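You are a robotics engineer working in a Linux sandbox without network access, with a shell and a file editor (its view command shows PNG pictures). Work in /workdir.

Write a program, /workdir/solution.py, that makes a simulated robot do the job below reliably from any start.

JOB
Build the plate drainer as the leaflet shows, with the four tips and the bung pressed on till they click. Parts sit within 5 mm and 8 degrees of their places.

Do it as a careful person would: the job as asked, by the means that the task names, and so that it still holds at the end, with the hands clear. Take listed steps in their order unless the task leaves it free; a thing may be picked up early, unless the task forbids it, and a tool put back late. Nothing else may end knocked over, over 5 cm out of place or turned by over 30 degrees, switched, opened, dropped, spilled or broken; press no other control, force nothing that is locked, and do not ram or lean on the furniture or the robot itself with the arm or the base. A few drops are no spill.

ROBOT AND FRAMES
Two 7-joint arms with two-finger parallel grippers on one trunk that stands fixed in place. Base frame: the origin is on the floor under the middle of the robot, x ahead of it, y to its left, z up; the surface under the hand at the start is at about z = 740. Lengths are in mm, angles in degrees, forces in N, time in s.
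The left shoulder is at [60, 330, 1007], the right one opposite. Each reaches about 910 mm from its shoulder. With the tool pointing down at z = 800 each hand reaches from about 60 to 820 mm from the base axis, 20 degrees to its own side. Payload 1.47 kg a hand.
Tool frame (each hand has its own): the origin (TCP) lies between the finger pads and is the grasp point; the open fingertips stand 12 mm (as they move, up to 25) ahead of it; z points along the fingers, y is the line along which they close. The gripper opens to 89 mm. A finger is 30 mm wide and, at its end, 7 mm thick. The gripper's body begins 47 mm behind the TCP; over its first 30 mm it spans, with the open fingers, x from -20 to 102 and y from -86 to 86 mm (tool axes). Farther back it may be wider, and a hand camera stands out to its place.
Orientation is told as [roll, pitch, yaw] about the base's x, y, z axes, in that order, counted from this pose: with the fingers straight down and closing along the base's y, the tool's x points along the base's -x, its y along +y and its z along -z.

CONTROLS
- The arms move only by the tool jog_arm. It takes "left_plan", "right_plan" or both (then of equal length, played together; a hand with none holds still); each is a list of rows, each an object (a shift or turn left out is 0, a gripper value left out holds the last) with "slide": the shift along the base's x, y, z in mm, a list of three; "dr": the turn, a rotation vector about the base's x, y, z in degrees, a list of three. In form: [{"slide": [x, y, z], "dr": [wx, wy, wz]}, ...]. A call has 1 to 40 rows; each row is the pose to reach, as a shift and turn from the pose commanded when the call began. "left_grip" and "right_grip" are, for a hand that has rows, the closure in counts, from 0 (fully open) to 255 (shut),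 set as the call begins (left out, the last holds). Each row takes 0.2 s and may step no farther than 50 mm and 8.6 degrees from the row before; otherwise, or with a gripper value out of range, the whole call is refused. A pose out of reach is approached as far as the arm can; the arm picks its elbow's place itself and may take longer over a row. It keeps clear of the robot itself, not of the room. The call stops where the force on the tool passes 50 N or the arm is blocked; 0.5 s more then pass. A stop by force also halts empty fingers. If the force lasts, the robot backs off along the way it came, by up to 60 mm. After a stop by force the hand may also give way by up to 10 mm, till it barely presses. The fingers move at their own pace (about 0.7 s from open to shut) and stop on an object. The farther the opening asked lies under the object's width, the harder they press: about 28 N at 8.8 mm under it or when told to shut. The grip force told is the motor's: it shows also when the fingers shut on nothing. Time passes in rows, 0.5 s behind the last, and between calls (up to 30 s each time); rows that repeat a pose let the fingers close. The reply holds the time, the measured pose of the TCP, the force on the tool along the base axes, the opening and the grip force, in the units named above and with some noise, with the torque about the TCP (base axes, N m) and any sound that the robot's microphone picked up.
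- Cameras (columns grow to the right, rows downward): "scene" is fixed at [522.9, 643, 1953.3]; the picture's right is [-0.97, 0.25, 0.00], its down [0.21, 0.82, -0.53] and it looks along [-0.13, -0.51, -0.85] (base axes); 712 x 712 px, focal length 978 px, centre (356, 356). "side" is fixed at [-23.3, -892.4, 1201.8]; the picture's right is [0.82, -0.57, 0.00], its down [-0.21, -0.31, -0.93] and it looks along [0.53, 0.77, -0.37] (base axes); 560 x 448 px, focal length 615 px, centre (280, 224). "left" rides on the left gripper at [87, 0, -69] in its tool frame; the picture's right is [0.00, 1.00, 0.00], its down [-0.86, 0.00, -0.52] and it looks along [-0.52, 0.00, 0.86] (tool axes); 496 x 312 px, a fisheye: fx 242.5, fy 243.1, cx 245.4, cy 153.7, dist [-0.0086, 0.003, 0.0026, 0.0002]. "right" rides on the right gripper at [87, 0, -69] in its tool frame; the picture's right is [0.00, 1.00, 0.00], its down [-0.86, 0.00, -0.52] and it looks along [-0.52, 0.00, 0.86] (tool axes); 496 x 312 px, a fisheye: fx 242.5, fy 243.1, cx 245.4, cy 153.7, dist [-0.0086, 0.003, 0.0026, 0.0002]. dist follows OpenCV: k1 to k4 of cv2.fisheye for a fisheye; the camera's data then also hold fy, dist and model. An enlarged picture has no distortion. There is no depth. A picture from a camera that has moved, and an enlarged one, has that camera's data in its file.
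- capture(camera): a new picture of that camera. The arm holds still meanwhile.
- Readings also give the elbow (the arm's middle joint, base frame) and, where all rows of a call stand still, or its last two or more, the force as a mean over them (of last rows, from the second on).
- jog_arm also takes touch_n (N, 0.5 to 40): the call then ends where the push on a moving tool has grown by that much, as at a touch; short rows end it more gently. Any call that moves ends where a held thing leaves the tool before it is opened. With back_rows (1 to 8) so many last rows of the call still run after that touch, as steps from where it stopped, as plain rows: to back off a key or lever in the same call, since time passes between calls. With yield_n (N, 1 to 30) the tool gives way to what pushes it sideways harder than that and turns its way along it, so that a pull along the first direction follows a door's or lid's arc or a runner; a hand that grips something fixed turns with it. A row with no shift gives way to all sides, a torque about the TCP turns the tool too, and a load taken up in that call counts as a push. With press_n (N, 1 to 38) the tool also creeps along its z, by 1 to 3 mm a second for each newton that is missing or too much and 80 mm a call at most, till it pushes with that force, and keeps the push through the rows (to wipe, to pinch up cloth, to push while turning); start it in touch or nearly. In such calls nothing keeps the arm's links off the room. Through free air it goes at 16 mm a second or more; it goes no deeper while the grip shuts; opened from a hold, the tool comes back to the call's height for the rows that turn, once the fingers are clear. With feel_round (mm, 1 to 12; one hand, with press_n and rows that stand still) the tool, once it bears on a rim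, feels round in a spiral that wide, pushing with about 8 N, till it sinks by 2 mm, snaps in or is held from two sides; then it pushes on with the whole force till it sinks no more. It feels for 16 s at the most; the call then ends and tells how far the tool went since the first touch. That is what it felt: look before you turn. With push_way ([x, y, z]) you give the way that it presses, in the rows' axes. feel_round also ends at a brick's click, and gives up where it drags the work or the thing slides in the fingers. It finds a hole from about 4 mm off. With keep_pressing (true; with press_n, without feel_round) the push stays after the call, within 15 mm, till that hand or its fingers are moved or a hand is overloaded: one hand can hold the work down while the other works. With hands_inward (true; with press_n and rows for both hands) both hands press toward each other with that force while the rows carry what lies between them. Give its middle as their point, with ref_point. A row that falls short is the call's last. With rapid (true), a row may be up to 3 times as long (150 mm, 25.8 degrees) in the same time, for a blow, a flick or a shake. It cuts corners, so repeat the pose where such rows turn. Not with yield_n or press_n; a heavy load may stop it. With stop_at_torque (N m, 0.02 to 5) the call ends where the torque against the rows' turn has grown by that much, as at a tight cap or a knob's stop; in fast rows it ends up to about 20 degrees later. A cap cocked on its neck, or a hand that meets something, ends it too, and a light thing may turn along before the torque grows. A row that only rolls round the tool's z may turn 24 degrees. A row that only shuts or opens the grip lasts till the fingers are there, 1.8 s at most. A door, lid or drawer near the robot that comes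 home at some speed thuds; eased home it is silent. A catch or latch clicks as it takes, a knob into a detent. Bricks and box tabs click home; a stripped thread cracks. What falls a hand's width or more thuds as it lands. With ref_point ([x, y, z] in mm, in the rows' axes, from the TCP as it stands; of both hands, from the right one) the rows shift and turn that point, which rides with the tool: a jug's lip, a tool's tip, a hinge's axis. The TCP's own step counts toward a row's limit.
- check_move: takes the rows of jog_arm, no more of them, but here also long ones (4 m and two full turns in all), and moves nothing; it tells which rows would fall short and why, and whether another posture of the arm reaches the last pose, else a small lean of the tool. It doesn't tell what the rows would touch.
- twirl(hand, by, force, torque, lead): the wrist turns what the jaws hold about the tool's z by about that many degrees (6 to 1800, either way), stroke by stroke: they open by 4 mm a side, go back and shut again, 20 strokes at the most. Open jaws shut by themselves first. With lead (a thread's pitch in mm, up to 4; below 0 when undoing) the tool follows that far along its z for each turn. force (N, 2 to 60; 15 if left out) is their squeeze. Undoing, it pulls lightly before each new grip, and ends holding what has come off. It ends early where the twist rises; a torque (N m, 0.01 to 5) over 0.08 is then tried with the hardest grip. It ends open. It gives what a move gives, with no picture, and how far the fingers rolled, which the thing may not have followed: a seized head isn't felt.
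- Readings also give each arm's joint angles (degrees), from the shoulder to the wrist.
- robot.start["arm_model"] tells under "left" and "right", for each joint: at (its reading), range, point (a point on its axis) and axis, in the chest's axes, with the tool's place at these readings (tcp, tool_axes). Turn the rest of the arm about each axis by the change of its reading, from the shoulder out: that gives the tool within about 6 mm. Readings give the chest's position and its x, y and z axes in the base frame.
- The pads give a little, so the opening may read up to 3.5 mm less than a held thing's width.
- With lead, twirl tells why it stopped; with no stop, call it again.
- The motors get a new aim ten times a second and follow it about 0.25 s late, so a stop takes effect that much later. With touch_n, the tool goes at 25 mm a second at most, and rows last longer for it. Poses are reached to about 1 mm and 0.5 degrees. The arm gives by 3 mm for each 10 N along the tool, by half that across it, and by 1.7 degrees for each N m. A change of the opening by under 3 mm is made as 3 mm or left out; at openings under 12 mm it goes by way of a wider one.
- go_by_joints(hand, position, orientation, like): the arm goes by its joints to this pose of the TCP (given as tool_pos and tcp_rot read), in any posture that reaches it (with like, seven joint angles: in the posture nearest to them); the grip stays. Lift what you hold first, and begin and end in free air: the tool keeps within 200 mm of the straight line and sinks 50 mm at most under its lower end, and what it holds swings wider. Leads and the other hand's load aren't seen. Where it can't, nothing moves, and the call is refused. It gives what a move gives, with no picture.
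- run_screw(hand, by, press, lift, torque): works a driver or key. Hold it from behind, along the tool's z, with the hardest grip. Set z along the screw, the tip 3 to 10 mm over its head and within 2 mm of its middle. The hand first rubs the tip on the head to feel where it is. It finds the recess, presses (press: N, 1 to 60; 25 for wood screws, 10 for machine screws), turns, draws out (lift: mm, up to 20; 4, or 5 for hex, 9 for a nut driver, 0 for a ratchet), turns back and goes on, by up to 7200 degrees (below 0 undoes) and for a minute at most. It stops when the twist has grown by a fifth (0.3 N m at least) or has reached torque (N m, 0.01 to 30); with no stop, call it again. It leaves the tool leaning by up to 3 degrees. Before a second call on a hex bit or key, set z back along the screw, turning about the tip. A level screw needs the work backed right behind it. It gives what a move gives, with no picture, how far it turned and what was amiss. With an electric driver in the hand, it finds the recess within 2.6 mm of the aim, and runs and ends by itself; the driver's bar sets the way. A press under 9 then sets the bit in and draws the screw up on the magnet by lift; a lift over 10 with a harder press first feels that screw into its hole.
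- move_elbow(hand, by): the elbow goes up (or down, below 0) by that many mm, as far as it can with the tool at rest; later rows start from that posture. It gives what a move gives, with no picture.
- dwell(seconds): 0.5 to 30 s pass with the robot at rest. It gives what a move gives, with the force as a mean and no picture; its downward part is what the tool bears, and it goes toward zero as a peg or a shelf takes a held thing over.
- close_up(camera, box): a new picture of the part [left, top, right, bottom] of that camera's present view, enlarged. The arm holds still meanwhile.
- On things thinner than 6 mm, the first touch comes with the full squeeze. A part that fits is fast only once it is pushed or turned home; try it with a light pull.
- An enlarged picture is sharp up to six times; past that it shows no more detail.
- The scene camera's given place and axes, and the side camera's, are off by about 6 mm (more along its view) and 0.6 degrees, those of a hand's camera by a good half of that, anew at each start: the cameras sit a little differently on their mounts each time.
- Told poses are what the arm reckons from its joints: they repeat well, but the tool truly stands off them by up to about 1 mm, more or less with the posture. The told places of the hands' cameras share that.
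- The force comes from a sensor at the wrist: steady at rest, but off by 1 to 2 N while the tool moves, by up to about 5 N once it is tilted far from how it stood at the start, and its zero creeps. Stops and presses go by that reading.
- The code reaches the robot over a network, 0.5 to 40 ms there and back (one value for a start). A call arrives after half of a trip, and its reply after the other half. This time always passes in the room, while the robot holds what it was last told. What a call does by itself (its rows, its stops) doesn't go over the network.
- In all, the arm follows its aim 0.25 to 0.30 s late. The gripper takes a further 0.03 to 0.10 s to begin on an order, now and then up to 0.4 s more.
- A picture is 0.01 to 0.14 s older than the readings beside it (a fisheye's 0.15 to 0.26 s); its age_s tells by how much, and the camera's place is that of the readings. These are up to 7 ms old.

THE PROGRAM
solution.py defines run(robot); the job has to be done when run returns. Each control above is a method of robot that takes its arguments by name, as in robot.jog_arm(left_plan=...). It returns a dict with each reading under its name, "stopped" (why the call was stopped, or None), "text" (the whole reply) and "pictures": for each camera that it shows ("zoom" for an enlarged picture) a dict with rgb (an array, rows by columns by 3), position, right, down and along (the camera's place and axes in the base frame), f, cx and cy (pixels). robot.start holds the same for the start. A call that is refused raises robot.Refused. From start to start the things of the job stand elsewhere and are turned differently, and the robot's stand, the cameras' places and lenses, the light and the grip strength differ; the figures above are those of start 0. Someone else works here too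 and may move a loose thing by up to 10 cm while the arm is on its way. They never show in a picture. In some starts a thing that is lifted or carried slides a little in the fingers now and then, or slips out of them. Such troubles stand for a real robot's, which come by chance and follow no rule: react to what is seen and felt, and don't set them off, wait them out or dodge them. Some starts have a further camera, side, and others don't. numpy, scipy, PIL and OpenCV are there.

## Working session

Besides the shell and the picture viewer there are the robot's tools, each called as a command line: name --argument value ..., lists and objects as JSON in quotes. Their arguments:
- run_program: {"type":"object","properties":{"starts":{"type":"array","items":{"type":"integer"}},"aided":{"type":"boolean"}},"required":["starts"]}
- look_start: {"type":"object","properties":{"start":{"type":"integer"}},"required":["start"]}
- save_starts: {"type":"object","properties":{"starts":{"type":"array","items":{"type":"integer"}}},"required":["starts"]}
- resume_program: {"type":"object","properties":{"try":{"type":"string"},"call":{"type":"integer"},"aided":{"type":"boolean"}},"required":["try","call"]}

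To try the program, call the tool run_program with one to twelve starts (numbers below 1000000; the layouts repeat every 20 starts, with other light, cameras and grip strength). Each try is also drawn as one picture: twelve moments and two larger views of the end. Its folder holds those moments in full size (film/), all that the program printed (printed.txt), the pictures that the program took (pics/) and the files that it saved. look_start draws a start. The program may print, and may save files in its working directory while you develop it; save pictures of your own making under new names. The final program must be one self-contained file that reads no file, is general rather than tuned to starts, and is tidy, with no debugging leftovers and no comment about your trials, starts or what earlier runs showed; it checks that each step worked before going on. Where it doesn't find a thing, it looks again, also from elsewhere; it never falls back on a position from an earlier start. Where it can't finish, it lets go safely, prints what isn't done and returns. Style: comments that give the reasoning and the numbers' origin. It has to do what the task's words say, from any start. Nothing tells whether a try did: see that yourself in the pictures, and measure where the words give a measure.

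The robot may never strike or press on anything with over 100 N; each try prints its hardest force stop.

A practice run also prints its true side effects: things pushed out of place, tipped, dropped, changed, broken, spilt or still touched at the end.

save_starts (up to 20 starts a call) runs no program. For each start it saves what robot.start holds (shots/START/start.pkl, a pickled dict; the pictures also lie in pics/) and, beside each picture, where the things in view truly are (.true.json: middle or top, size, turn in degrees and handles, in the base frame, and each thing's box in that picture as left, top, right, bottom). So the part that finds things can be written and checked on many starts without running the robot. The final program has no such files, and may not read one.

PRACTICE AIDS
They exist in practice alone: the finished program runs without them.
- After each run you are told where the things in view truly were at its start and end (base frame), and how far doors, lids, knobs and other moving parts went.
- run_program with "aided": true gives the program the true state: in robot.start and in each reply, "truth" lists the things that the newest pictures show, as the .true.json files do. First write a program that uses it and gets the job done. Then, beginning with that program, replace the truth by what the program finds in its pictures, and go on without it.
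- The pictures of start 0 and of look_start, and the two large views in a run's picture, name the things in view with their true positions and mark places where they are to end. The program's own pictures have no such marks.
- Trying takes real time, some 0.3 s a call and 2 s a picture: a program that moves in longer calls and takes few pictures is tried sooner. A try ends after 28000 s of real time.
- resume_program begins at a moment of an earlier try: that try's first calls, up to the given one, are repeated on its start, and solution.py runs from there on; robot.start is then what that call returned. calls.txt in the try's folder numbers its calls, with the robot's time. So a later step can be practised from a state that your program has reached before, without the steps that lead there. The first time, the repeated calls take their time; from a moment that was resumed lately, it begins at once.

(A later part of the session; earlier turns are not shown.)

```bash
cd /workdir; cat src/p3_hand.py src/p4_scene.py
```

```text
# ---------------------------------------------------------------- the arms

class Hand:
    """One arm with its gripper and camera. `state` holds the newest readings and is shared by both."""

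    def __init__(self, robot, name, state):
        self.robot, self.name, self.state = robot, name, state
        model = robot.start['arm_model'][name]
        self.shoulder = np.add(state['chest position'], model['point'][0])
        self.side = 1 if name == 'left' else -1
        self.roll_sign = -np.sign(np.dot(model['axis'][6], model['tool_axes'][2]))
        picture = robot.start['pictures'].get(name) or robot.capture(camera=name)['pictures'][name]
        camera = pose(picture['position'])
        camera[:3, :3] = Rotation.from_matrix(np.transpose([picture[k] for k in ('right', 'down', 'along')])).as_matrix()
        self.mount, self.lens, self.aim = inv(self.pose) @ camera, picture, self.pose
        self.grey = np.array([168, 174, 190])  # how the base's floor shows, till it has been measured

    @property
    def pose(self):
        T = pose(self.state[self.name + '_tool_pos'])
        T[:3, :3] = Rotation.from_euler('xyz', self.state[self.name + '_tcp_rot'], degrees=True).as_matrix() * (-1, 1, -1)
        return T

    @property
    def opening(self):
        return self.state[self.name + '_opening']

    @property
    def force(self):
        return np.array(self.state[self.name + '_ft_force'])

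    def bearing(self, T):
        return np.degrees(np.arctan2(T[..., 1, 3] - self.shoulder[1], T[..., 0, 3] - self.shoulder[0]))

    def roll(self, T):
        """About what the last joint must turn: it is at mid range with the camera away from the shoulder."""
        return wrap(yaw_of(T @ DOWN) - self.bearing(T))

    def stretch(self, T):
        """Shoulder to wrist. By the arm model the wrist is 247 mm behind the TCP and 76 mm off the tool's axis."""
        own = np.einsum('...ji,...j->...i', T[..., :3, :3], self.shoulder - T[..., :3, 3])
        return np.hypot(norm(own[..., :2], axis=-1) - 76, own[..., 2] + 247)

    def effort(self, T):
        """A cost that grows toward the ends of the arm's reach (139 to 649 mm to the wrist) and of the wrist's turns."""
        stretch, roll, tilt = self.stretch(T), abs(self.roll(T)), tilt_of(T @ DOWN)
        body = T[..., :2, 3] - 120 * T[..., :2, 2]
        apart = norm(body - self.shoulder[:2] * (1, -1), axis=-1)  # the other shoulder is in the way within 200 mm
        cost = (np.maximum(stretch - 560, 0) / 35) ** 2 + (np.maximum(330 - stretch, 0) / 45) ** 2 \
            + (np.maximum(300 - apart, 0) / 40) ** 2 + (roll / 105) ** 4 + (tilt / 55) ** 4
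        return np.where((165 < stretch) & (stretch < 636) & (roll < 150) & (tilt < 95) & (apart > 220), cost, np.inf)

    def within_reach(self, T):
        """The pose, drawn toward the shoulder as far as need be."""
        T = T.copy()
        for _ in range(60):
            if self.stretch(T) > 628:
                T[:2, 3] += 0.015 * (self.shoulder - T[:3, 3])[:2]
        return T

    def call(self, control, **arguments):
        try:
            return getattr(self.robot, control)(**arguments)
        except self.robot.Refused as refusal:
            raise Trouble(f'{control} was refused: {refusal}') from None

    def plan_for(self, rows):
        plan = [{'slide': (T[:3, 3] - self.aim[:3, 3]).tolist(), 'dr': twist(T @ inv(self.aim))[3:].tolist()} for T in rows]
        return {self.name + '_plan': plan}

    def play(self, rows, opening=None, **options):
        """One jog through these tool poses. Returns why it stopped, or None."""
        if opening is not None:
            options[self.name + '_grip'] = int(np.clip(round(255 * (1 - opening / 89.3)), 0, 255))
        self.state.update(self.call('jog_arm', **self.plan_for(rows), **options))
        # Rows count from the commanded pose, which is not told. Joint friction keeps the tool up to
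        # 0.5 mm off it, either way; taking over half of each miss corrects that without hunting.
        miss = twist(inv(rows[-1]) @ self.pose)
        astray = self.state['stopped'] or 'press_n' in options or norm(miss) > 2.5
        self.aim = self.pose if astray else rows[-1] @ pose(miss[:3] / 2, miss[3:] / 2)
        return self.state['stopped']

    def numbers(self, goals):
        """Place, tilt and heading of the present aim and of each goal. Between these the tool moves evenly;
        the headings are counted on so that the wrist turns the way that its range allows."""
        near = self.bearing(self.aim) + self.roll_sign * self.state[self.name + '_joint angles'][6]
        headings = [near + wrap(yaw_of(self.aim @ DOWN) - near)] + [self.bearing(T) + self.roll(T) for T in goals]
        return np.array([np.r_[T[:3, 3], twist(flat(0, 0, 0, -yaw) @ T @ DOWN)[3:], yaw]
                         for T, yaw in zip([self.aim, *goals], headings)])

    @staticmethod
    def pose_of(numbers):
        return flat(*numbers[:3], numbers[6]) @ pose(turn=numbers[3:6]) @ DOWN

    def rows_along(self, numbers, step, turn=8):
        """Evenly spaced rows along a line through the numbers, from behind the first to the last."""
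        steps = np.diff(numbers, axis=0)
        counts = np.r_[0, np.cumsum(np.maximum(norm(steps[:, :3], axis=1) / step, norm(steps[:, 3:], axis=1) / turn) + 1e-6)]
        at = np.linspace(0, counts[-1], int(counts[-1]) + 2)[1:]
        return [self.pose_of(row) for row in np.transpose([np.interp(at, counts, column) for column in numbers.T])]

    def rows(self, goals, step, turn=8):
        """Through the goals in straight lines. The arm lags, so a repeated row keeps each corner."""
        numbers = self.numbers(goals)
        return [T for k, goal in enumerate(goals) for T in self.rows_along(numbers[k:k + 2], step, turn) + [goal]]

    def can_reach(self, goals):
        rows = self.rows(goals, 300, 45)
        return len(rows) > 40 or 'fall short' not in self.call('check_move', **self.plan_for(rows))['text']

    def follow(self, rows, opening=None, **options):
        for k in range(0, len(rows), 21):  # 21 rows turn by less than 180 degrees
            if self.play(rows[k:k + 21], opening, **options):
                return self.state['stopped']
        return None

    def move(self, *goals, step=45.0, **options):
        return self.follow(self.rows(goals, step), **options)

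    def travel(self, *goals, rows=None, **options):
        """A move through free air, which has to arrive."""
        stopped = self.follow(rows) if rows else self.move(*goals, **options)
        if not stopped and norm(self.pose[:3, 3] - goals[-1][:3, 3]) > 4:
            stopped = self.move(goals[-1], **options)
        if stopped or norm(self.pose[:3, 3] - goals[-1][:3, 3]) > 4:
            raise Trouble(f'the {self.name} hand did not arrive ({stopped or "out of reach"})')

    def grip(self, opening):
        self.play([self.aim] * 2, opening)

    def look(self, points=None):
        """A wide picture, or one enlarged (six times at most) to just hold these points."""
        if points is None:
            return View(self, self.call('capture', camera=self.name)['pictures'][self.name])
        wide = View(self, self.lens)
        pixels = np.clip(wide.project(points), 0, wide.size)
        half = np.clip(np.ptp(pixels, axis=0).max() / 2 + 12, wide.size[0] / 12, wide.size[1] / 2)
        middle = np.clip((pixels.min(0) + pixels.max(0)) / 2, half, wide.size - half)
        box = [int(v) for v in (*(middle - half), *(middle + half))]
        return View(self, self.call('close_up', camera=self.name, box=box)['pictures']['zoom'])


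# ---------------------------------------------------------------- what is on the table

CRUISE = TABLE + 143  # an empty hand travels above the tallest part, a prong with its tip (130 mm)


class Thing:
    """Something on the table. It goes along with its parent: a stand, the part it sits in, or a hand."""

    def __init__(self, kind, local, parent=None):
        self.kind, self.local, self.parent = kind, local, parent
        self.lost = False  # it is only somewhere near its pose
        self.fallen = False  # it lies or leans in some way of its own
        self.clicked = False
        self.grasp = None  # while it is held
        self.tries = 0  # to put it in, since it was grasped

    @property
    def pose(self):
        return self.local if self.parent is None else self.parent.pose @ self.local

    def put(self, T, parent):
        self.local, self.parent = T if parent is None else inv(parent.pose) @ T, parent

    @property
    def points(self):
        return apply(self.pose, self.kind.shape.edges[:, :3])

    @property
    def middle(self):
        return apply(self.pose, self.kind.shape.middle)


@dataclass(eq=False)
class Seat:
    """Where a part belongs: `locals` on the parts of the seats in `bearers`, `depth` below where it first meets them."""
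    kind: Kind
    bearers: list
    locals: list
    depth: float
    part: Thing = None

    @property
    def hosts(self):
        return [seat.part for seat in self.bearers]

    @property
    def pose(self):
        """Upright, even where the host leans: what counts is where the part goes in."""
        entries = [host.pose @ raised(local, self.depth) for host, local in zip(self.hosts, self.locals)]
        return raised(flat(*np.mean([T[:3, 3] for T in entries], axis=0), yaw_of(entries[0])), -self.depth)

    def take(self, part):
        self.part, part.parent, part.local, part.fallen = part, self.hosts[0], self.locals[0], False

    def holds(self, T):
        """Whether a part at `T` is in this seat: its foot within 3 mm, and leaning by no more than its play allows."""
        off = inv(self.pose) @ T @ self.kind.symmetries
        return ((norm(off[:, :3, 3], axis=1) < 3) & (tilt_of(off) < 5) & (abs(yaw_of(off)) < 8)).any()


def leaflet_steps(base):
    """The seats of the leaflet's steps 2 to 8; the base of step 1 stays where it lies."""
    def in_base(kind, places, z, depth, yaw=0):
        return [Seat(kind, [Seat(BASE, [], [], 0, base)], [flat(x, y, z, yaw)], depth) for x, y in places]

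    rails, prongs, holder = in_base(RAIL, RAIL_SEATS, FLOOR, 16), in_base(PRONG, SOCKETS, FLOOR, 22), in_base(HOLDER, [POCKET], FLOOR, 12, 90)
    return [rails,
            [Seat(HOOP, rails, [flat(x, -42, 0, 90), flat(x, 42, 0, 90)], 22) for x in RAIL_HOLES],
            in_base(BUNG, [DRAIN], 8.5, 9.5),
            prongs,
            [Seat(TIP, [prong], [flat(0, 0, 104)], 10) for prong in prongs],
            holder,
            [Seat(DIVIDER, holder, [flat(x, 0, 4.5, 90)], 82.5) for x in (-15, 15)]]


class Scene:
    def __init__(self):
        self.things, self.steps = [], []
        self.clutter = np.zeros(GRID.shape[:2], np.uint8)  # where something else lies
        self.safe = np.zeros(GRID.shape[:2], np.uint8)  # where there surely is table

    def known(self, *but):
        return [thing for thing in self.things if thing not in but and not thing.lost]

    def others(self, *but):
        return [(thing.kind.shape, thing.pose) for thing in self.known(*but)]

    def held_by(self, hand):
        return next((thing for thing in self.things if thing.parent is hand), None)

    def loose(self, kind):
        fitted = [seat.part for seats in self.steps for seat in seats]
        return [thing for thing in self.things if thing.kind is kind and thing not in fitted]

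    def map_table(self, views):
        """The table reaches at least as far as the things that stand on it. What is neither table nor kit is clutter."""
        paint(self.safe, np.vstack([thing.points for thing in self.things]), 1)
        table = overhead(views, Look(None, 0, 'grey', 0, 0), self.others())[..., 3]
        covered = np.zeros_like(self.safe)
        for thing in self.things:
            paint(covered, thing.points, 1)
        foreign = np.uint8(table < 0.35) * (1 - widened(covered, 20))
        self.clutter = cv2.morphologyEx(foreign, cv2.MORPH_OPEN, np.ones((2, 2)))

    def terrain(self, *but):
        """The height of everything; clutter is taken for 45 mm, more than the caps and rings next door have."""
        heights = np.float32(TABLE + 45 * self.clutter)
        boxes = np.vstack([apply(thing.pose, thing.kind.shape.boxes) for thing in self.known(*but)])
        for box in boxes[np.argsort(boxes[..., 2].max(1))]:
            paint(heights, box, float(box[:, 2].max()))
        return heights

    def risk(self, *but):
        """How bad it would be to drop a part there: by walls and tall things, among hoops, or off the table."""
        terrain, tangle = self.terrain(*but), np.zeros_like(self.safe)
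        for thing in self.known(*but):
            if thing.kind in (HOOP, LEAFLET):
                paint(tangle, thing.points, 1)
        layers = [(4.0, tangle, 20), (2.0, terrain > TABLE + 70, 50), (0.7, terrain > TABLE + 12, 15),
                  (1.5, 1 - self.safe, 35), (2.0, 1 - self.safe, 5)]
        return cv2.blur(sum(weight * widened(np.uint8(layer), by) for weight, layer, by in layers), (9, 9))

    def crowding(self, T, opening, but=None):
        """A cost for each thing within 14 mm of the hand; infinite if one would touch it."""
        points = apply(T, hand_bulk(opening))
        if points[:, 2].min() < TABLE + 0.5:
            return np.inf
        cost = 6.0 * read(self.clutter, points[points[:, 2] < TABLE + 45]).any()
        for thing in self.known(but):
            gap = gap_to(thing.kind.shape, apply(inv(thing.pose), points))
            if gap < 1.5:
                return np.inf
            cost += ((14 - gap) / 6) ** 2
        return cost


def gap_to(shape, points):
    """The distance from the points to a shape, if it is under 14 mm."""
    near = points[((points > shape.bounds[0] - 14) & (points < shape.bounds[1] + 14)).all(1)]
    return min(shape.distance(near), 14) if len(near) else 14


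def lift_needed(terrain, points):
    """By how much a set of points (or each of many sets) must rise to be above the terrain."""
    return (read(terrain, points) - points[..., 2]).max(-1)


def bulk_of(hand, part):
    """Points on a hand and on what it holds, in the tool frame."""
    points = hand_bulk(round(hand.opening))[::7]
    return points if part is None else np.vstack([points, apply(part.local, part.kind.shape.edges[::3, :3])])


def low_way(scene, hand, part, goal):
    """Rows that carry a part to `goal` 15 mm above all that is on the way.

    Of many curves it takes the one that is short, low and clear of bad places, so that a part that
    slips out does not fall far and can be picked up again.
    """
    ends, share = hand.numbers([goal]), np.linspace(0, 1, 41)[:, None]
    numbers = ends[0] + ramp(share, 0.15, 0.85) * (ends[1] - ends[0])
    bends = np.random.default_rng(0).normal(size=(2, 240, 1, 2)) * np.linspace(0, 220, 240)[:, None, None]
    poses = np.tile([hand.pose_of(row) for row in numbers], (240, 1, 1, 1))
    poses[..., :2, 3] = ends[0, :2] + share * (ends[1] - ends[0])[:2] + 3 * share * (1 - share) * ((1 - share) * bends[0] + share * bends[1])
    poses[..., 2, 3] += 15 + lift_needed(widened(scene.terrain(part), 12), apply(poses, bulk_of(hand, part)))
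    poses[..., 2, 3] = maximum_filter1d(poses[..., 2, 3], 5)  # the arm cuts corners
    carried = apply(poses @ part.local, part.kind.shape.boxes[[0, -1]].reshape(-1, 3))
    weight = 1 + (carried[..., 2].min(-1) - TABLE) / 50 + read(scene.risk(part), carried.mean(-2)) + np.minimum(hand.effort(poses), 200) / 4
    best = poses[(weight[:, 1:] * norm(np.diff(poses[..., :3, 3], axis=1), axis=2)).sum(1).argmin()]
    numbers[:, :3] = best[:, :3, 3]
    numbers[:3, 2], numbers[-3:, 2] = np.maximum(numbers[:3, 2], ends[0, 2]), np.maximum(numbers[-3:, 2], ends[1, 2])
    return (hand.rows_along(np.array([ends[0], numbers[0]]), 12) + [hand.pose_of(numbers[0])] + hand.rows_along(numbers, 22)
            + [hand.pose_of(numbers[-1])] + hand.rows_along(np.array([numbers[-1], ends[1]]), 18) + [goal])
```

```bash
cd /workdir; cat src/p5_plan.py; cat src/dbg0.py src/dbg1.py src/e_drop.py src/e_slide.py
```

```text
# ---------------------------------------------------------------- choosing hand and grasp

@dataclass
class Plan:
    """Who picks which part, and how. With `via`, the part is first brought to that pose: to be
    handed over to `taker` with the grasp `second`, or else to be set down."""
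    cost: float
    hand: Hand = None
    part: Thing = None
    grasp: Grasp = None
    via: np.ndarray = None
    taker: Hand = None
    second: Grasp = None


def cheaper(*plans):
    return min(plans, key=lambda plan: plan.cost)


def cruising(T, points):
    """The pose straight above or below `T` at which these points in it clear everything."""
    return raised(T, CRUISE - apply(T, points)[:, 2].min())


# Fingertips this far past the pinched point, which lies this far beside the fingers' middle.
BITES = [(12, 0), (8, 0), (5, 0), (3, 0)] + [(bite, aside) for bite in (8, 5, 3) for aside in (12, -12)]
# Where the hands may meet, their fingertips' middle: the y axis runs from the right hand to the left.
MEETINGS = np.array([flat(x, y, 950, yaw) @ pose(turn=(0, spin, 0)) for x in (340, 410, 480) for y in (-100, 0, 100)
                     for yaw in (-25, 0, 25) for spin in range(0, 360, 30)])


class Planner:
    def __init__(self, scene, hands):
        self.scene, self.hands = scene, hands
        self.failed = []  # (hand, tool pose) of picks that did not work

    def effort(self, hand, tools):
        """At these poses and on the way down to them."""
        above = tools.copy()
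        above[..., 2, 3] = np.maximum(tools[..., 2, 3], CRUISE + 28)
        cost = np.maximum(hand.effort(tools), hand.effort(above))
        for T in [T for by, T in self.failed if by is hand]:
            cost = cost + 12 * ((norm(tools[..., :3, 3] - T[:3, 3], axis=-1) < 15) & (abs(tools - T)[..., :3, :3].max((-1, -2)) < 0.4))
        return cost

    def crowding(self, part, where, grasp):
        """On the hand's way in. The last 2 mm are left out: the fingertips may end on what bears the part."""
        cost, upright = 0, min(abs(where[2, 2]), where[2, :3] @ grasp.back) > 0.99
        for by in (0,) if upright else (0, 15, 35, 70):
            cost = max(cost, self.scene.crowding(raised(where @ grasp.backed(by), 2), grasp.opening, part))
            if cost == np.inf or gap_to(part.kind.shape, apply(grasp.backed(by), hand_bulk(grasp.opening))) < 1.5:
                return np.inf
        return cost

    def best_turn(self, hand, part, where, grasp):
        """The (cost, turn) that suits the hand best, of the turns that leave a part at `where` the same."""
        turns, best = part.kind.symmetries, (np.inf, None)
        efforts = self.effort(hand, where @ turns @ grasp.tool)
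        for k in np.argsort(efforts):
            if efforts[k] < best[0]:
                cost = efforts[k] + self.crowding(part, where, grasp.turned(turns[k]))
                best = (cost, turns[k]) if cost < best[0] else best
        return best

    def plan(self, seat):
        """Straight to the seat if that can be done, else by way of the other hand, else by way of a better place."""
        parts = self.scene.loose(seat.kind)
        parts = [part for part in parts if part.fallen][:1] or parts

        @functools.cache
        def at_seat(hand, grasp):
            return grasp.cost + self.best_turn(hand, parts[0], seat.pose, grasp)[0]

        best = self.direct(parts, at_seat)
        if best.cost > 20:
            best = cheaper(best, self.by_other_hand(parts[0], at_seat))
        if best.hand is None:
            best = self.by_better_place(parts[0])
        if best.hand is None:
            raise Trouble(f'no hand can get at the {seat.kind.name}')
        return best

    def direct(self, parts, at_seat):
        best = Plan(np.inf)
        for grasp, hand, part in itertools.product(parts[0].kind.grasps, self.hands, parts):
            # A parked hand has to change places first. A part at the end of a row comes out more freely.
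            cost = 0.4 * (abs(hand.pose[1, 3]) > 480) + sum(norm(other.middle - part.middle) < 50 for other in parts)
            if cost + grasp.cost < best.cost and cost + at_seat(hand, grasp) < best.cost:
                more, turn = self.best_turn(hand, part, part.pose, grasp)
                if turn is not None:
                    best = cheaper(best, Plan(cost + at_seat(hand, grasp) + more, hand, part, grasp.turned(turn)))
        return best

    def pinches(self, part, hands):
        """Yields the ways to pick a part up as it lies, about in the order of their cost."""
        up, options = part.pose[2, :3], []
        for point, axis, width in part.kind.pinches:
            slope = axis @ up
            if abs(slope) < 0.65:
                back = unit(up - slope * axis)
                for side, lean, (bite, aside) in itertools.product((1, -1), (0, 15, -15, 30, -28, 45), BITES):
                    tool = frame(point, side * axis, -back) @ pose(turn=(0, lean, 0)) @ pose((aside, 0, bite - fingertip(width)))
                    cost = (slope / 0.2) ** 2 + (lean / 20) ** 2 + abs(aside) / 8 + 8 / bite
                    options.append(Grasp(tool, width, width + 11, cost, back))
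        tools = part.pose @ np.array([grasp.tool for grasp in options])
        fingers = apply(tools, [(x, 0, 25) for x in (-15.5, 15.5)])[..., 2].min(1)
        costs = np.array([self.effort(hand, tools) for hand in hands]) + [grasp.cost for grasp in options]
        costs[:, fingers < TABLE - 4] = np.inf
        for side, k in zip(*np.unravel_index(np.argsort(costs, axis=None)[:min(np.isfinite(costs).sum(), 1500)], costs.shape)):
            grasp = options[k]
            for variant in (grasp, replace(grasp, back=-grasp.tool[:3, 2]), replace(grasp, opening=grasp.width + 6, cost=2 + grasp.cost)):
                crowding = self.crowding(part, part.pose, variant)
                if crowding < np.inf:
                    yield costs[side, k], Plan(costs[side, k] + variant.cost - grasp.cost + crowding, hands[side], part, variant)
                    break

    def meeting(self, plan, taker, second, risk):
        """The plan, ending with a hand-over at the place that suits both arms best."""
        left, right = (plan.grasp, second)[::plan.hand.side]
        across = unit(right.tool[:3, 2] - left.tool[:3, 2])
        up = unit(np.cross(across, np.cross(0.001 * left.tool[:3, 0] - left.tool[:3, 2], across)))  # also if they face each other
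        poses = MEETINGS @ inv(frame((left.tool[:3, 3] + right.tool[:3, 3]) / 2, across, up))
        costs = plan.hand.effort(poses @ plan.grasp.tool) + taker.effort(poses @ second.tool) + read(risk, MEETINGS[:, :3, 3]) / 3
        return replace(plan, cost=plan.cost + costs.min(), via=poses[costs.argmin()], taker=taker, second=second)

    @staticmethod
    def fit_together(first, second):
        """Whether two hands can hold a part, and come and go along their fingers. Their bodies are known less well."""
        points, shape = hand_bulk(second.opening), hand_shape(first.opening)
        for one, two in ((0, 0), (0, 15), (15, 0), (0, 40), (40, 0)):
            placed = apply(inv(first.tool @ pose((0, 0, -one))) @ second.tool @ pose((0, 0, -two)), points)
            if gap_to(shape, placed) < 2 or gap_to(shape, placed[points[:, 2] < -20]) < 8:
                return False
        return True

    def by_other_hand(self, part, at_seat):
        """One hand picks the part up as it lies and holds it out; the other takes it as it has to go in."""
        best, risk = Plan(np.inf), self.scene.risk(part)
        turns = part.kind.symmetries[::3 if part.kind.turns == 24 else 1]
        takers = {giver: taker for giver, taker in (self.hands, self.hands[::-1])
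                  if min(at_seat(taker, grasp) for grasp in part.kind.grasps) < np.inf}
        for least, first in itertools.islice(self.pinches(part, list(takers)), 150 * bool(takers)):
            if least + 8 > best.cost:
                break
            taker = takers[first.hand]
            for grasp, turn in itertools.product(part.kind.grasps, turns):
                plan, second = replace(first, cost=first.cost + at_seat(taker, grasp) + 4), grasp.turned(turn)
                if plan.cost + 2 < best.cost and second.tool[:3, 2] @ first.grasp.tool[:3, 2] < 0.6:
                    plan = self.meeting(plan, taker, second, risk)
                    if plan.cost < best.cost and self.fit_together(first.grasp, second):
                        best = plan
        if best.hand is not None:
            points = [apply(grasp.tool, hand_bulk(grasp.opening)) for grasp in (best.grasp, best.second)]
            best.via = cruising(best.via, np.vstack([*points, part.kind.shape.edges[:, :3]]))
        return best

    def by_better_place(self, part):
        best, spots = Plan(np.inf), self.free_spots(part)
        for least, plan in itertools.islice(self.pinches(part, self.hands), 100):
            if least + 8 > best.cost:
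                break
            cost, where = self.resting_place(plan.hand, part, plan.grasp, spots)
            best = cheaper(best, replace(plan, cost=plan.cost + cost, via=where))
        return best

    def free_spots(self, part):
        """The terrain, and the places on it (with their costs) that have most room and that both hands reach well."""
        terrain = self.scene.terrain(part)
        room = CELL * cv2.distanceTransform(np.uint8(terrain <= TABLE) * self.scene.safe, cv2.DIST_L2, 5)[::8, ::8]
        places, room = GRID[::8, ::8][room > 12], room[room > 12]
        tools = np.array([[tool_pose((*place, TABLE + 30), heading) for heading in (-60, 0, 60)] for place in places])
        costs = 250 / room + read(self.scene.risk(part), places) + sum(np.minimum(hand.effort(tools).min(1), 8) for hand in self.hands)
        best = np.argsort(costs)[:16]
        return widened(terrain, 8), places[best], costs[best] - costs.min()

    def resting_place(self, hand, part, grasp, spots):
        """The (cost, pose) at which to let go of a part so that it stands up, or at least lies on its side."""
        terrain, places, costs = spots
        shape = part.kind.shape
        poses = np.array([tool_pose((0, 0, 0), heading, lean) for heading in range(0, 360, 30)
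                          for lean in (-28, -15, 0, 15, 30, 45, 55)]) @ inv(grasp.tool)
        own, points = shape.boxes.reshape(-1, 3), apply(grasp.tool, hand_bulk(grasp.opening)[::5])
        drop = np.maximum(apply(poses, own)[..., 2].min(1) - apply(poses, points)[..., 2].min(1), 0)
        poses[:, :2, 3] -= apply(poses, [shape.middle])[:, 0, :2]
        poses[:, 2, 3] += drop - apply(poses, own)[..., 2].min(1)
        poses = np.array([flat(*place, TABLE) @ poses for place in places])
        tilt = tilt_of(poses)
        outcome = np.interp(tilt, (0, 15, 40, 90, 110, 135), (0, 1, 8, 6, 7, 20)) if part.kind.look else abs(tilt - 90) / 10
        costs = costs[:, None] + self.effort(hand, poses @ grasp.tool) + outcome + drop / 3
        costs[lift_needed(terrain, apply(poses, np.vstack([points, shape.edges[::3, :3]]))) > 2] = np.inf
        return costs.min(), poses.reshape(-1, 4, 4)[costs.argmin()]

    def side_view(self, hand, part):
        """The tool pose from which a free hand sees most squarely what the other one holds, or None."""
        holder = part.parent
        tools = np.array([tool_pose((0, 0, 0), heading, lean) for heading in range(0, 360, 15) for lean in (-28, -14, 0)] * 2)
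        cameras, distances = tools @ hand.mount, np.repeat([310, 380], len(tools) // 2)
        tools[:, :3, 3] = part.middle - distances[:, None] * cameras[:, :3, 2] - cameras[:, :3, 3]
        tools[:, 2, 3] = np.maximum(tools[:, 2, 3], CRUISE + 28)
        toward_own_side = (tools[:, 1, 3] - holder.pose[1, 3]) * hand.side
        costs = hand.effort(tools) / 2 - 12 * abs(cameras[:, :3, 2] @ holder.pose[:3, 1]) + distances / 40 - toward_own_side / 40
        for T in tools[np.argsort(costs)[:np.isfinite(costs).sum()]]:
            points = apply(inv(holder.pose) @ T, hand_bulk(89))
            if self.scene.crowding(T, 89) < 2.5 and hand_shape(round(holder.opening)).distance(points[::5]) > 25:
                return T
        return None

    def viewpoint(self, hand, target, azimuth):
        """The (cost, tool pose) for a look at the target from above and from that side."""
        tools = np.array([cruising(tool_pose((0, 0, 0), heading, lean), [(-16, 0, 26)])
                          for heading in range(0, 360, 20) for lean in (0, 15, 30)])
        tools, radii = np.tile(tools, (4, 1, 1)), np.repeat([150, 110, 70, 20], len(tools))
        eyes = target[:2] + radii[:, None] * flat(0, 0, 0, azimuth)[:2, 0]
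        tools[:, :2, 3] = eyes - (tools @ hand.mount)[:, :2, 3]
        cameras = tools @ hand.mount
        aside = np.degrees(np.arccos((unit(target - cameras[:, :3, 3]) * cameras[:, :3, 2]).sum(1)))
        costs = hand.effort(tools) / 2 + (aside / 18) ** 2 + (150 - radii) / 25
        return next(((costs[k], tools[k]) for k in np.argsort(costs)
                     if costs[k] < 15 and self.scene.crowding(tools[k], 89) < 2.5), (15, None))


# ================= development only
import pickle, time
VIEWS = []
def LOG(*a):
    with open('log.txt', 'a') as f: __import__('builtins').print(*a, file=f)
_look, _play = Hand.look, Hand.play
def look(self, points=None):
    v = _look(self, points); v.n = len(VIEWS)
    VIEWS.append(dict(hand=self.name, tool=v.tool, opening=self.opening, mount=self.mount, t=self.state['t'], tag=TAG[0],
                      pic=dict(f=v.focal[0], fy=v.focal[1], cx=v.centre[0] + .5, cy=v.centre[1] + .5, dist=v.dist)))
    cv2.imwrite('v%03d.png' % v.n, v.rgb[:, :, ::-1]); pickle.dump(VIEWS, open('views.pkl', 'wb'))
    LOG('   look v%03d' % v.n, self.name, TAG[0])
    return v
def play(self, rows, opening=None, **o):
    r = _play(self, rows, opening, **o); s = self.state; h = self.name
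    extra = [l[:90] for l in s['text'].split('\n') if l and not l.startswith(('left_', 'right_', 'chest', 't:', 'left joints', 'right joints'))]
    miss = inv(rows[-1]) @ self.pose
    LOG('   %s t%.1f n%d' % (h[0], s['t'], len(rows)), s[h + '_tool_pos'], 'hd%.0f ln%.0f' % (yaw_of(self.pose @ DOWN), tilt_of(self.pose @ DOWN)), 'miss', np.round(twist(miss), 1).tolist(),
        'F', s[h + '_ft_force'], 'op', s[h + '_opening'], 'st%.0f el%.0f j7 %.0f' % (self.stretch(self.pose), s[h + '_elbow'][2], s[h + '_joint angles'][6]), o or '', extra or '')
    return r
TAG = ['']
Hand.look, Hand.play = look, play
import traceback
_fit = Fit.__init__
QUIET = [0]
def fit_init(self, shape, T, views, play, axes=None, others=()):
    _fit(self, shape, T, views, play, axes, others)
    if not QUIET[0]:
        name = next((k.name for k in ALLK if k.shape is shape), 'other')
        LOG('     fit', name, [getattr(v, 'n', -1) for v in views], 'sup %.2f n %d' % (self.support, self.seen), np.round(self.change, 1).tolist())
        FITS.append(dict(name=name, T=T, views=[getattr(v, 'n', -1) for v in views], play=play, axes=self.axes, out=self.pose, support=self.support,
                         others=[(next((k.name for k in ALLK if k.shape is s), None), w) for s, w in others]))
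        pickle.dump(FITS, open('fits.pkl', 'wb'))
FITS = []
Fit.__init__ = fit_init
ALLK = [LEAFLET, BASE, RAIL, HOOP, BUNG, PRONG, TIP, HOLDER, DIVIDER] + [s[0] for s in KIT if s[2]]
_search = search
def search(look, views, count, others, *a, **k):
    QUIET[0] += 1; r = _search(look, views, count, others, *a, **k); QUIET[0] -= 1
    LOG('  search', look.colour, look.height, [('%.2f/%.2f' % (m, f.support), np.round(twist(f.pose)).astype(int).tolist()) for m, f in r])
    return r
def _wrap(name, C=None):
    C = C or Job; f = getattr(C, name)
    def g(self, *a, **k):
        kind = next((x.kind.name for x in a if hasattr(x, 'kind')), '') or next((x.part.kind.name for x in a if isinstance(x, Plan)), '')
        TAG[0] = name + ' ' + kind
        LOG('==', name, kind, 't=%.0f' % self.hands[0].state['t'])
        t0 = time.process_time()
        if name in ('locate', 'plan'): snap(name)
        try: r = f(self, *a, **k)
        except Trouble as t: LOG('!! TROUBLE in', name, t); raise
        if isinstance(r, Plan): LOG('   plan', r.hand.name, 'cost %.1f' % r.cost, 'lean %.0f' % tilt_of(r.grasp.tool @ DOWN), 'at', np.round(r.part.pose[:3, 3]).tolist(), 'w', r.grasp.width, 'world lean %.0f' % tilt_of(r.part.pose @ r.grasp.tool @ DOWN), 'HANDOVER' if r.taker else 'SETDOWN' if r.via is not None else '', '%.1fs' % (time.process_time() - t0))
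        return r
    setattr(C, name, g)
for _n in ('calibrate', 'survey', 'pick', 'insert', 'find_again', 'locate', 'hand_over', 'set_down'): _wrap(_n)
_wrap('plan', Planner)
JOB, SNAPS = [], []
_init = Job.__init__
def init(self, robot): _init(self, robot); JOB.append(self)
Job.__init__ = init
def snap(name):
    j = JOB[0]; sc = j.scene; seats = list(itertools.chain(*sc.steps))
    SNAPS.append(dict(what=name, view=len(VIEWS), grey={h.name: h.grey for h in j.hands}, hands=[h.pose for h in j.hands], clutter=np.packbits(sc.clutter), safe=np.packbits(sc.safe),
        things=[dict(kind=t.kind.name, pose=t.pose, lost=t.lost, fallen=t.fallen, stand=t.parent is not None, seat=next((k for k, s in enumerate(seats) if s.part is t), None)) for t in sc.things]))
    pickle.dump(SNAPS, open('snaps.pkl', 'wb')); LOG('   snap', len(SNAPS) - 1)
_guesses = Volume.guesses
def guesses(self, shape, count):
    r = _guesses(self, shape, count); LOG('   guesses', [('%.2f' % s, np.round(apply(T, shape.middle)).astype(int).tolist()) for s, T in r]); return r
Volume.guesses = guesses
_ff = fit_fallen
def fit_fallen(kind, T, views, others, shift, twins=()):
    QUIET[0] += 1; r = _ff(kind, T, views, others, shift, twins); QUIET[0] -= 1
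    LOG('     fallen', kind.name, [v.n for v in views], 'sup %.2f n %d' % (r.support, r.seen), np.round(apply(r.pose, kind.shape.middle), 1).tolist(), 'tilt %.0f' % tilt_of(r.pose))
    FITS.append(dict(name=kind.name, views=[v.n for v in views], out=r.pose, support=r.support)); pickle.dump(FITS, open('fits.pkl', 'wb'))
    return r
_note = Job.note
def note(self, part, T):
    _note(self, part, T); LOG('   FOUND', part.kind.name, np.round(part.middle).tolist(), 'tilt %.0f' % tilt_of(T), 'seated' if part.parent else 'fallen' if part.fallen else 'standing')
Job.note = note
_soh = shift_over_hole
def shift_over_hole(*a):
    r = _soh(*a); LOG('   LEG', r); return r
_lower = Job.lower
def lower(self, hand, T, depth, *a):
    r = _lower(self, hand, T, depth, *a); LOG('   LOWER touched', bool(r[0]), 'left %.1f of %.1f' % (r[1], depth)); return r
Job.lower = lower
_run = run
def run(robot):
    try: _run(robot)
    except Exception: LOG(traceback.format_exc()); print(traceback.format_exc()[-700:])
_print = print
def print(*a):
    LOG('PRINT', *a)
    if not str(a[0]).startswith('Trying'): _print(*a)
# deliberate drops for development
import random as _r
DROP = dict(p=0.3, kinds=None, armed=None, rng=None, done=set())
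_carry = Job.carry
def carry(self, part, goal):
    hand = part.parent
    rng = DROP['rng'] = DROP['rng'] or _r.Random(int(self.base.pose[0, 3] * 1000))
    if id(part) in DROP['done'] or rng.random() > DROP['p'] or (DROP['kinds'] and part.kind.name not in DROP['kinds']): return _carry(self, part, goal)
    DROP['done'].add(id(part))
    rows = low_way(self.scene, hand, part, goal); k = rng.randrange(3, len(rows) + 1)
    hand.follow(rows[:k]); hand.play((rows[k:] + [goal] * 2)[:2], opening=part.grasp.width + 9)
    if hand.aim[2, 3] < CRUISE + 20: hand.play([raised(hand.aim, 25)] * 2)
    hand.move(raised(hand.aim, 30)); hand.grip(0); LOG('   DROPPED at row %d of %d' % (k, len(rows)), np.round(part.middle).tolist())
    raise Trouble('test drop')
Job.carry = carry
# deliberate wrong beliefs about the held part, as after a slide
import random as _r2
_grab = Job.grab
SL = dict(rng=None, p=0.35)
def grab(self, hand, part, grasp):
    _grab(self, hand, part, grasp)
    rng = SL['rng'] = SL['rng'] or _r2.Random(int(self.base.pose[1, 3] * 1000))
    if rng.random() < SL['p']:
        x, z, a = rng.uniform(-3, 3), rng.uniform(-5, 0), rng.uniform(-6, 6)
        part.local = pose((x, 0, z + 17), (0, a, 0)) @ pose((0, 0, -17)) @ part.local; LOG('   SLID %.1f %.1f %.1f' % (x, z, a))
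Job.grab = grab
```

```bash
cd /workdir; sed -n 1,290p src/p6_job.py
```

```text
# ---------------------------------------------------------------- getting about and finding things

# Survey places (x, y to the hand's own side, lean): the first two see the whole table, the rest see behind things.
SURVEY = [(540, 330, 31), (390, 380, 10)]
SECOND_SURVEY = [(380, 170, 10), (600, 170, 20), (580, 490, 20)]


class Scout:
    """Moves the hands about the table and keeps the scene true to it."""

    def __init__(self, robot):
        state = dict(robot.start)
        self.hands = [Hand(robot, name, state) for name in ('left', 'right')]
        self.scene, self.base = Scene(), None
        self.planner = Planner(self.scene, self.hands)

    def above(self, hand, T):
        return cruising(T, np.vstack([bulk_of(hand, self.scene.held_by(hand)), (-16, 0, 26), (16, 0, 26)]))

    def rise(self, hand):
        T = self.above(hand, hand.aim)
        if T[2, 3] > hand.aim[2, 3] + 3:
            hand.travel(T, step=30)

    def park(self, hand):
        T = tool_pose((330, 500 * hand.side, 1030), 30 * hand.side)
        if norm(hand.pose[:3, 3] - T[:3, 3]) > 20:
            self.fly(hand, T)

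    def other(self, hand):
        return self.hands[hand is self.hands[0]]

    def take_turn(self, hand):
        self.park(self.other(hand))

    def fly(self, hand, goal, opening=None):
        """Up, then over everything to `goal`; by a way nearer to the robot where the leaflet or the other hand is too close."""
        self.rise(hand)
        start, bulk = hand.aim, np.vstack([hand_bulk(89)[::7], bulk_of(hand, self.scene.held_by(hand))])
        tall = [(thing.kind.shape, thing.pose) for thing in self.scene.things if thing.kind is LEAFLET]
        tall.append((hand_shape(round(self.other(hand).opening)), self.other(hand).pose))

        def room(way):
            points = apply(np.array(hand.rows(way, 45)), bulk).reshape(-1, 3)
            return min(gap_to(shape, apply(inv(T), points)) for shape, T in tall)

        ways = [[goal]]
        for back in (0, 50, 100):
            x = min(start[0, 3], goal[0, 3]) - back
            ways.append([flat(x - T[0, 3], 0, 0) @ T for T in (start, goal)] + [goal])
        hand.travel(*(ways[0] if room(ways[0]) == 14 else max(ways, key=room)), opening=opening)

    def survey(self, places):
        views = []
        for hand in self.hands:
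            self.take_turn(hand)
            for x, y, lean in places:
                self.fly(hand, tool_pose((x, y * hand.side, 1030), 0, lean), opening=None if self.scene.held_by(hand) else 89)
                views.append(hand.look())
        return views

    def circle(self, target, count, points=None):
        """Pictures of a place from several sides, by the free hand that gets round it best."""
        tours = {hand: [self.planner.viewpoint(hand, target, 45 + 360 * k / count) for k in range(count)]
                 for hand in self.hands if self.scene.held_by(hand) is None}
        hand, views = min(tours, key=lambda hand: sum(cost for cost, _ in tours[hand]) + 2 * (abs(hand.pose[1, 3]) > 480)), []
        stops = sorted([T for _, T in tours[hand] if T is not None], key=hand.roll)
        self.take_turn(hand)
        for T in stops[::-1 if hand.roll(hand.aim) > 0 else 1]:
            try:
                self.fly(hand, T, opening=89)
            except Trouble:
                continue  # the other sides will do
            views.append(hand.look(points))
        return views

    def find(self, kind, count, views, ignore=()):
        """Poses of up to `count` things of a kind. If the views do not show them all, more are added to them."""
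        others = self.scene.others(*[t for t in self.scene.things if t in ignore or t.parent in ignore])
        for places in (SECOND_SURVEY, None):
            found = [fit.pose for merit, fit in search(kind.look, views, count, others)
                     if merit > kind.look.merit - (0 if places else 0.15)]
            if len(found) == count or not places:
                return found
            views += self.survey(places)

    def find_base(self, hand):
        """From above the table's middle, else from nearer and farther and to either side."""
        for x, y in ((470, 60), (400, -120), (580, 0), (470, 250)):
            self.fly(hand, hand.within_reach(tool_pose((x, y * hand.side, 1030), 0, 15)))
            view = hand.look()
            for _, fit in search(BASE.look, [view], 1, []):
                fit = Fit(BASE.shape, fit.pose, [view], (4, 4, 4, 0.6, 0.6, 1))
                if fit.support > 0.6:
                    return flat(*fit.pose[:2, 3], TABLE, yaw_of(fit.pose)), view
        raise Trouble('the base was not found')

    def calibrate(self, hand):
        """Look at the base from three sides and at the fingers against its plain floor."""
        self.take_turn(hand)
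        told = hand.mount
        for _ in range(4):
            hand.mount = told
            base, overview = self.find_base(hand)
            sides = [tool_pose(base[:3, 3] + (0, 0, 165), yaw_of(base) + turn) for turn in (0, 180, 90, 270)]
            lengthways = min(sides[:2], key=lambda T: abs(hand.roll(T))) @ pose((30, 0, 0))
            sights = []
            for T in sorted(sorted(sides, key=lambda T: abs(hand.roll(T)))[:3], key=hand.roll) + [lengthways]:
                self.fly(hand, hand.within_reach(T), opening=89)
                sights.append([hand.look()])
            if Fit(BASE.shape, base, sights[-1], (4, 4, 4, 0.6, 0.6, 1)).support < 0.6:
                continue
            hand.travel(raised(hand.aim, -65))
            sights[-1], fingers = [hand.look()], []
            for opening in (89, 37):
                hand.grip(opening)
                edges = gripper_shape(hand.opening).edges[:, :3]
                parts = [edges] if opening < 50 else [edges[edges[:, 1] > 0], edges[edges[:, 1] < 0]]
                fingers.append([hand.look(apply(hand.pose, part)) for part in parts])
            base, _ = calibrate(hand, base, sights, [])
            base, agreed = calibrate(hand, base, sights, fingers)
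            if agreed:
                floor = overview.project(apply(base, [(x, y, FLOOR) for x in range(-110, 50, 20) for y in range(-60, 30, 20)]))
                floor = floor[overview.inside(floor)].astype(int)
                hand.grey = np.median(overview.rgb[floor[:, 1], floor[:, 0]], axis=0) + 4
                return base, overview
        raise Trouble(f'the {hand.name} camera could not be calibrated on the base')

    def take_stock(self):
        views = [View(hand, hand.lens) for hand in self.hands] + self.survey(SURVEY)
        for hand in self.hands[::-1]:
            base, overview = self.calibrate(hand)
            views.append(overview)
        self.base = Thing(BASE, base)
        self.scene.things, self.scene.steps = [self.base], leaflet_steps(self.base)
        self.find_missing(views)
        for seats in self.scene.steps:  # fill each row from its far end, so that no part has to pass those that are in
            parts = self.scene.loose(seats[0].kind)
            if parts and seats[0].kind in (HOOP, PRONG, RAIL):
                source = apply(inv(base), parts[0].middle)
                seats.sort(key=lambda seat: -norm(seat.locals[0][:2, 3] - source[:2]))

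    def find_missing(self, views):
        """Search for all of the kit that is not known yet: big things first, as they hide the small ones."""
        for kind, count, part, slots in KIT:
            missing = count - sum(thing.kind is kind for thing in self.scene.things)
            for T in self.find(kind, missing, views) if missing else ():
                thing = Thing(kind, T)
                self.scene.things += [thing] + [Thing(part, flat(x, y, STAND_FLOOR), thing) for x, y in slots]
        self.scene.map_table(views)

    def around(self, thing):
        """The (shape, pose) of all that may hide a thing."""
        others = self.scene.others(thing) + [(gripper_shape(hand.opening), hand.pose) for hand in self.hands]
        return [(shape, T) for shape, T in others if norm(T[:3, 3] - thing.middle) < 330]

    def measure(self, thing, views, play, least, start=None):
        """Fit a thing where it should be, turning about its foot. True, and its pose is updated, if it is there."""
        T = thing.pose if start is None else start
        axes = None if thing.fallen else T
        fit = Fit(thing.kind.shape, T, views, np.array(play) * (1, 1, 1, 1, 1, thing.kind.turns == 2), axes, self.around(thing))
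        there = fit.seen > 12 and fit.support > least
        if there:
            thing.put(fit.pose, thing.parent)
        return there

    def measure_on_table(self, thing, views, least=0.5):
        level = flat(*thing.pose[:2, 3], TABLE, yaw_of(thing.pose))
        return self.measure(thing, views, (2, 2, 0.6, 0.15, 0.15, 1), least, level)

    def find_again(self, thing):
        """The base or a stand is not where it was: search the table anew."""
        found = self.find(thing.kind, 1, self.survey(SURVEY), [thing])
        if not found:
            raise Trouble(f'the {thing.kind.name} was not found again')
        thing.put(found[0], None)

    def locate(self, part):
        """Find a part that fell or was moved, however it lies: near where it was, then ever farther from there.

        Wide pictures give guesses and enlarged ones test them. With the test's support and half the
        guess's score, the parts come to 0.85 or more, and holes, shadows and rims to 0.7 at most.
        """
        kind, known, others = part.kind, self.scene.known(), self.scene.others()
        places = sorted(itertools.product((300, 500, 700), range(-400, 401, 200)), key=lambda at: norm(at - part.middle[:2]))
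        best = (0.0, None)
        for tried, place in enumerate([part.middle[:2], *places]):
            views = self.circle(np.r_[place, TABLE + 20], 4)
            guesses = Volume(views, place, kind.colour, known).guesses(kind.shape, 6) if len(views) > 1 else []
            fits = [(score, fit_fallen(kind, T, views, others, 2.5)) for score, T in guesses]
            for score, fit in sorted(fits, key=lambda pair: -pair[0] - pair[1].support)[:2]:
                if score > 0.2 and score + fit.support > 0.7 and best[0] < 0.78:
                    close = self.circle(apply(fit.pose, kind.shape.middle), 3, apply(fit.pose, kind.shape.edges[:, :3]))
                    fit = fit_fallen(kind, fit.pose, close, others, 1.5, kind.twins)
                    best = max(best, (fit.support + score / 2, fit.pose), key=lambda pair: pair[0])
            if best[0] > 0.78 - 0.012 * tried:
                return self.note(part, best[1])
        raise Trouble(f'the {kind.name} was not found again')

    def note(self, part, T):
        """Where a lost part was found: it may have dropped right into a seat, or stand as it did."""
        part.lost, points = False, part.kind.shape.underside(T)
        floor = TABLE + FLOOR * (abs(apply(inv(self.base.pose), points)[:, :2]) < BASE.shape.bounds[1, :2]).all(1)
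        T = raised(T, np.clip((floor - points[:, 2]).max(), 0, 3))  # its height is what looks from above tell worst
        for seat in itertools.chain(*self.scene.steps):
            if seat.kind is part.kind and seat.part is None and seat.holds(T) and (part.clicked or not part.kind.press):
                return seat.take(part)
        part.fallen = tilt_of(T) > 5 or abs(T[2, 3] - TABLE) > 2.5
        if part.kind.turns == 24 and tilt_of(T) % 175 > 5:  # any roll is as good: let a pinch's axis be level
            T = frame(T[:3, 3], unit(np.cross(Z, T[:3, 2])), T[:3, 2])
        part.put(T, None)


# ---------------------------------------------------------------- the job

# Offsets for new tries at a hole; the narrowest, a divider's slot, leaves 0.8 mm a side.
NUDGES = [(0, 0), (0, 0), (0, 0.8), (0, -0.8), (1, 0), (-1, 0), (1, 1), (-1, -1), (1, -1), (-1, 1)]


class Job(Scout):
    # ---- picking up and setting down

    def sight(self, hand, part):
        """Measure a part that is to be picked; it or its stand may have been moved."""
        stand = part.parent
        if stand is not None and not self.measure_on_table(stand, [hand.look()], 0.35):
            self.find_again(stand)
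            raise Trouble(f'the {stand.kind.name} had been moved')
        views = [hand.look(part.points)]
        if part.fallen:
            there = self.measure(part, views, (0.6, 0.6, 0.6, 0.6, 0.6, 0.6), 0.3)
        elif stand is None:
            there = self.measure_on_table(part, views, 0.4)
        else:
            there = self.measure(part, views, (0.6, 0.6, 0.3, 0.8, 0.8, 0.7), 0.4)
        if not there:
            part.lost = True
            raise Trouble(f'the {part.kind.name} is not where it was')

    def grab(self, hand, part, grasp):
        """Shut the fingers on a part. They draw it into their middle plane; along them it stays where it was seen."""
        x, _, z, _, pitch, _ = twist(inv(hand.pose) @ part.pose @ grasp.tool)
        hand.grip(0)
        if not max(grasp.width - 3.5, 1.5) < hand.opening < grasp.width + 2.5:
            hand.grip(grasp.opening)
            raise Trouble(f'the fingers did not shut on the {part.kind.name}')
        part.local, part.parent = pose((x, 0, z), (0, pitch, 0)) @ inv(grasp.tool), hand
        part.grasp, part.tries, part.clicked = grasp, 0, False

    def check_hold(self, part):
        if part.parent.opening < part.grasp.width / 2:
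            raise Trouble(f'the {part.kind.name} slipped out')

    def fit_held(self, part, views, play):
        """The play counts in the tool's axes, from between the pads."""
        return Fit(part.kind.shape, part.pose, views, play, part.parent.pose @ pose((0, 0, 17)), self.around(part))

    def confirm(self, part, fit, least):
        self.check_hold(part)
        if fit.support < least:
            raise Trouble(f'the {part.kind.name} is not in the fingers as it was')
        part.put(fit.pose, part.parent)

    def pick(self, plan):
        hand, part, grasp = plan.hand, plan.part, plan.grasp
        self.take_turn(hand)
        self.planner.failed.append((hand, part.pose @ grasp.tool))
        tips = apply(grasp.tool, (0, 0, fingertip(grasp.opening)))
        clear = ((part.kind.shape.edges[:, :3] - tips) @ grasp.back).max() + 10  # the fingers are off the part from here

        def tool(back):
            return part.pose @ grasp.backed(back)

        start = max(self.above(hand, tool(clear)), tool(clear), key=lambda T: T[2, 3])
        if not hand.can_reach([self.above(hand, hand.aim), start, tool(0)] + ([plan.via @ grasp.tool] if plan.taker else [])):
            raise Trouble(f'the {hand.name} arm cannot take the {part.kind.name} in that way')
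        self.fly(hand, start, opening=grasp.opening)
        self.sight(hand, part)
        if hand.pose[2, 3] > tool(clear)[2, 3] + 44:
            hand.travel(raised(tool(clear), 20), step=30)
            self.sight(hand, part)
        hand.travel(tool(clear), step=12)
        deeper = 1.5 * part.fallen  # what lies flat is pinched with the fingertips on the table
        touched = hand.move(tool(3), tool(-deeper), step=5, touch_n=3 if part.fallen else 4)
        try:
            if touched and norm(hand.pose[:3, 3] - tool(0)[:3, 3]) > 4:
                raise Trouble(f'the fingers met something on their way to the {part.kind.name}')
            if touched:  # the fingertips swing forward as they shut
```

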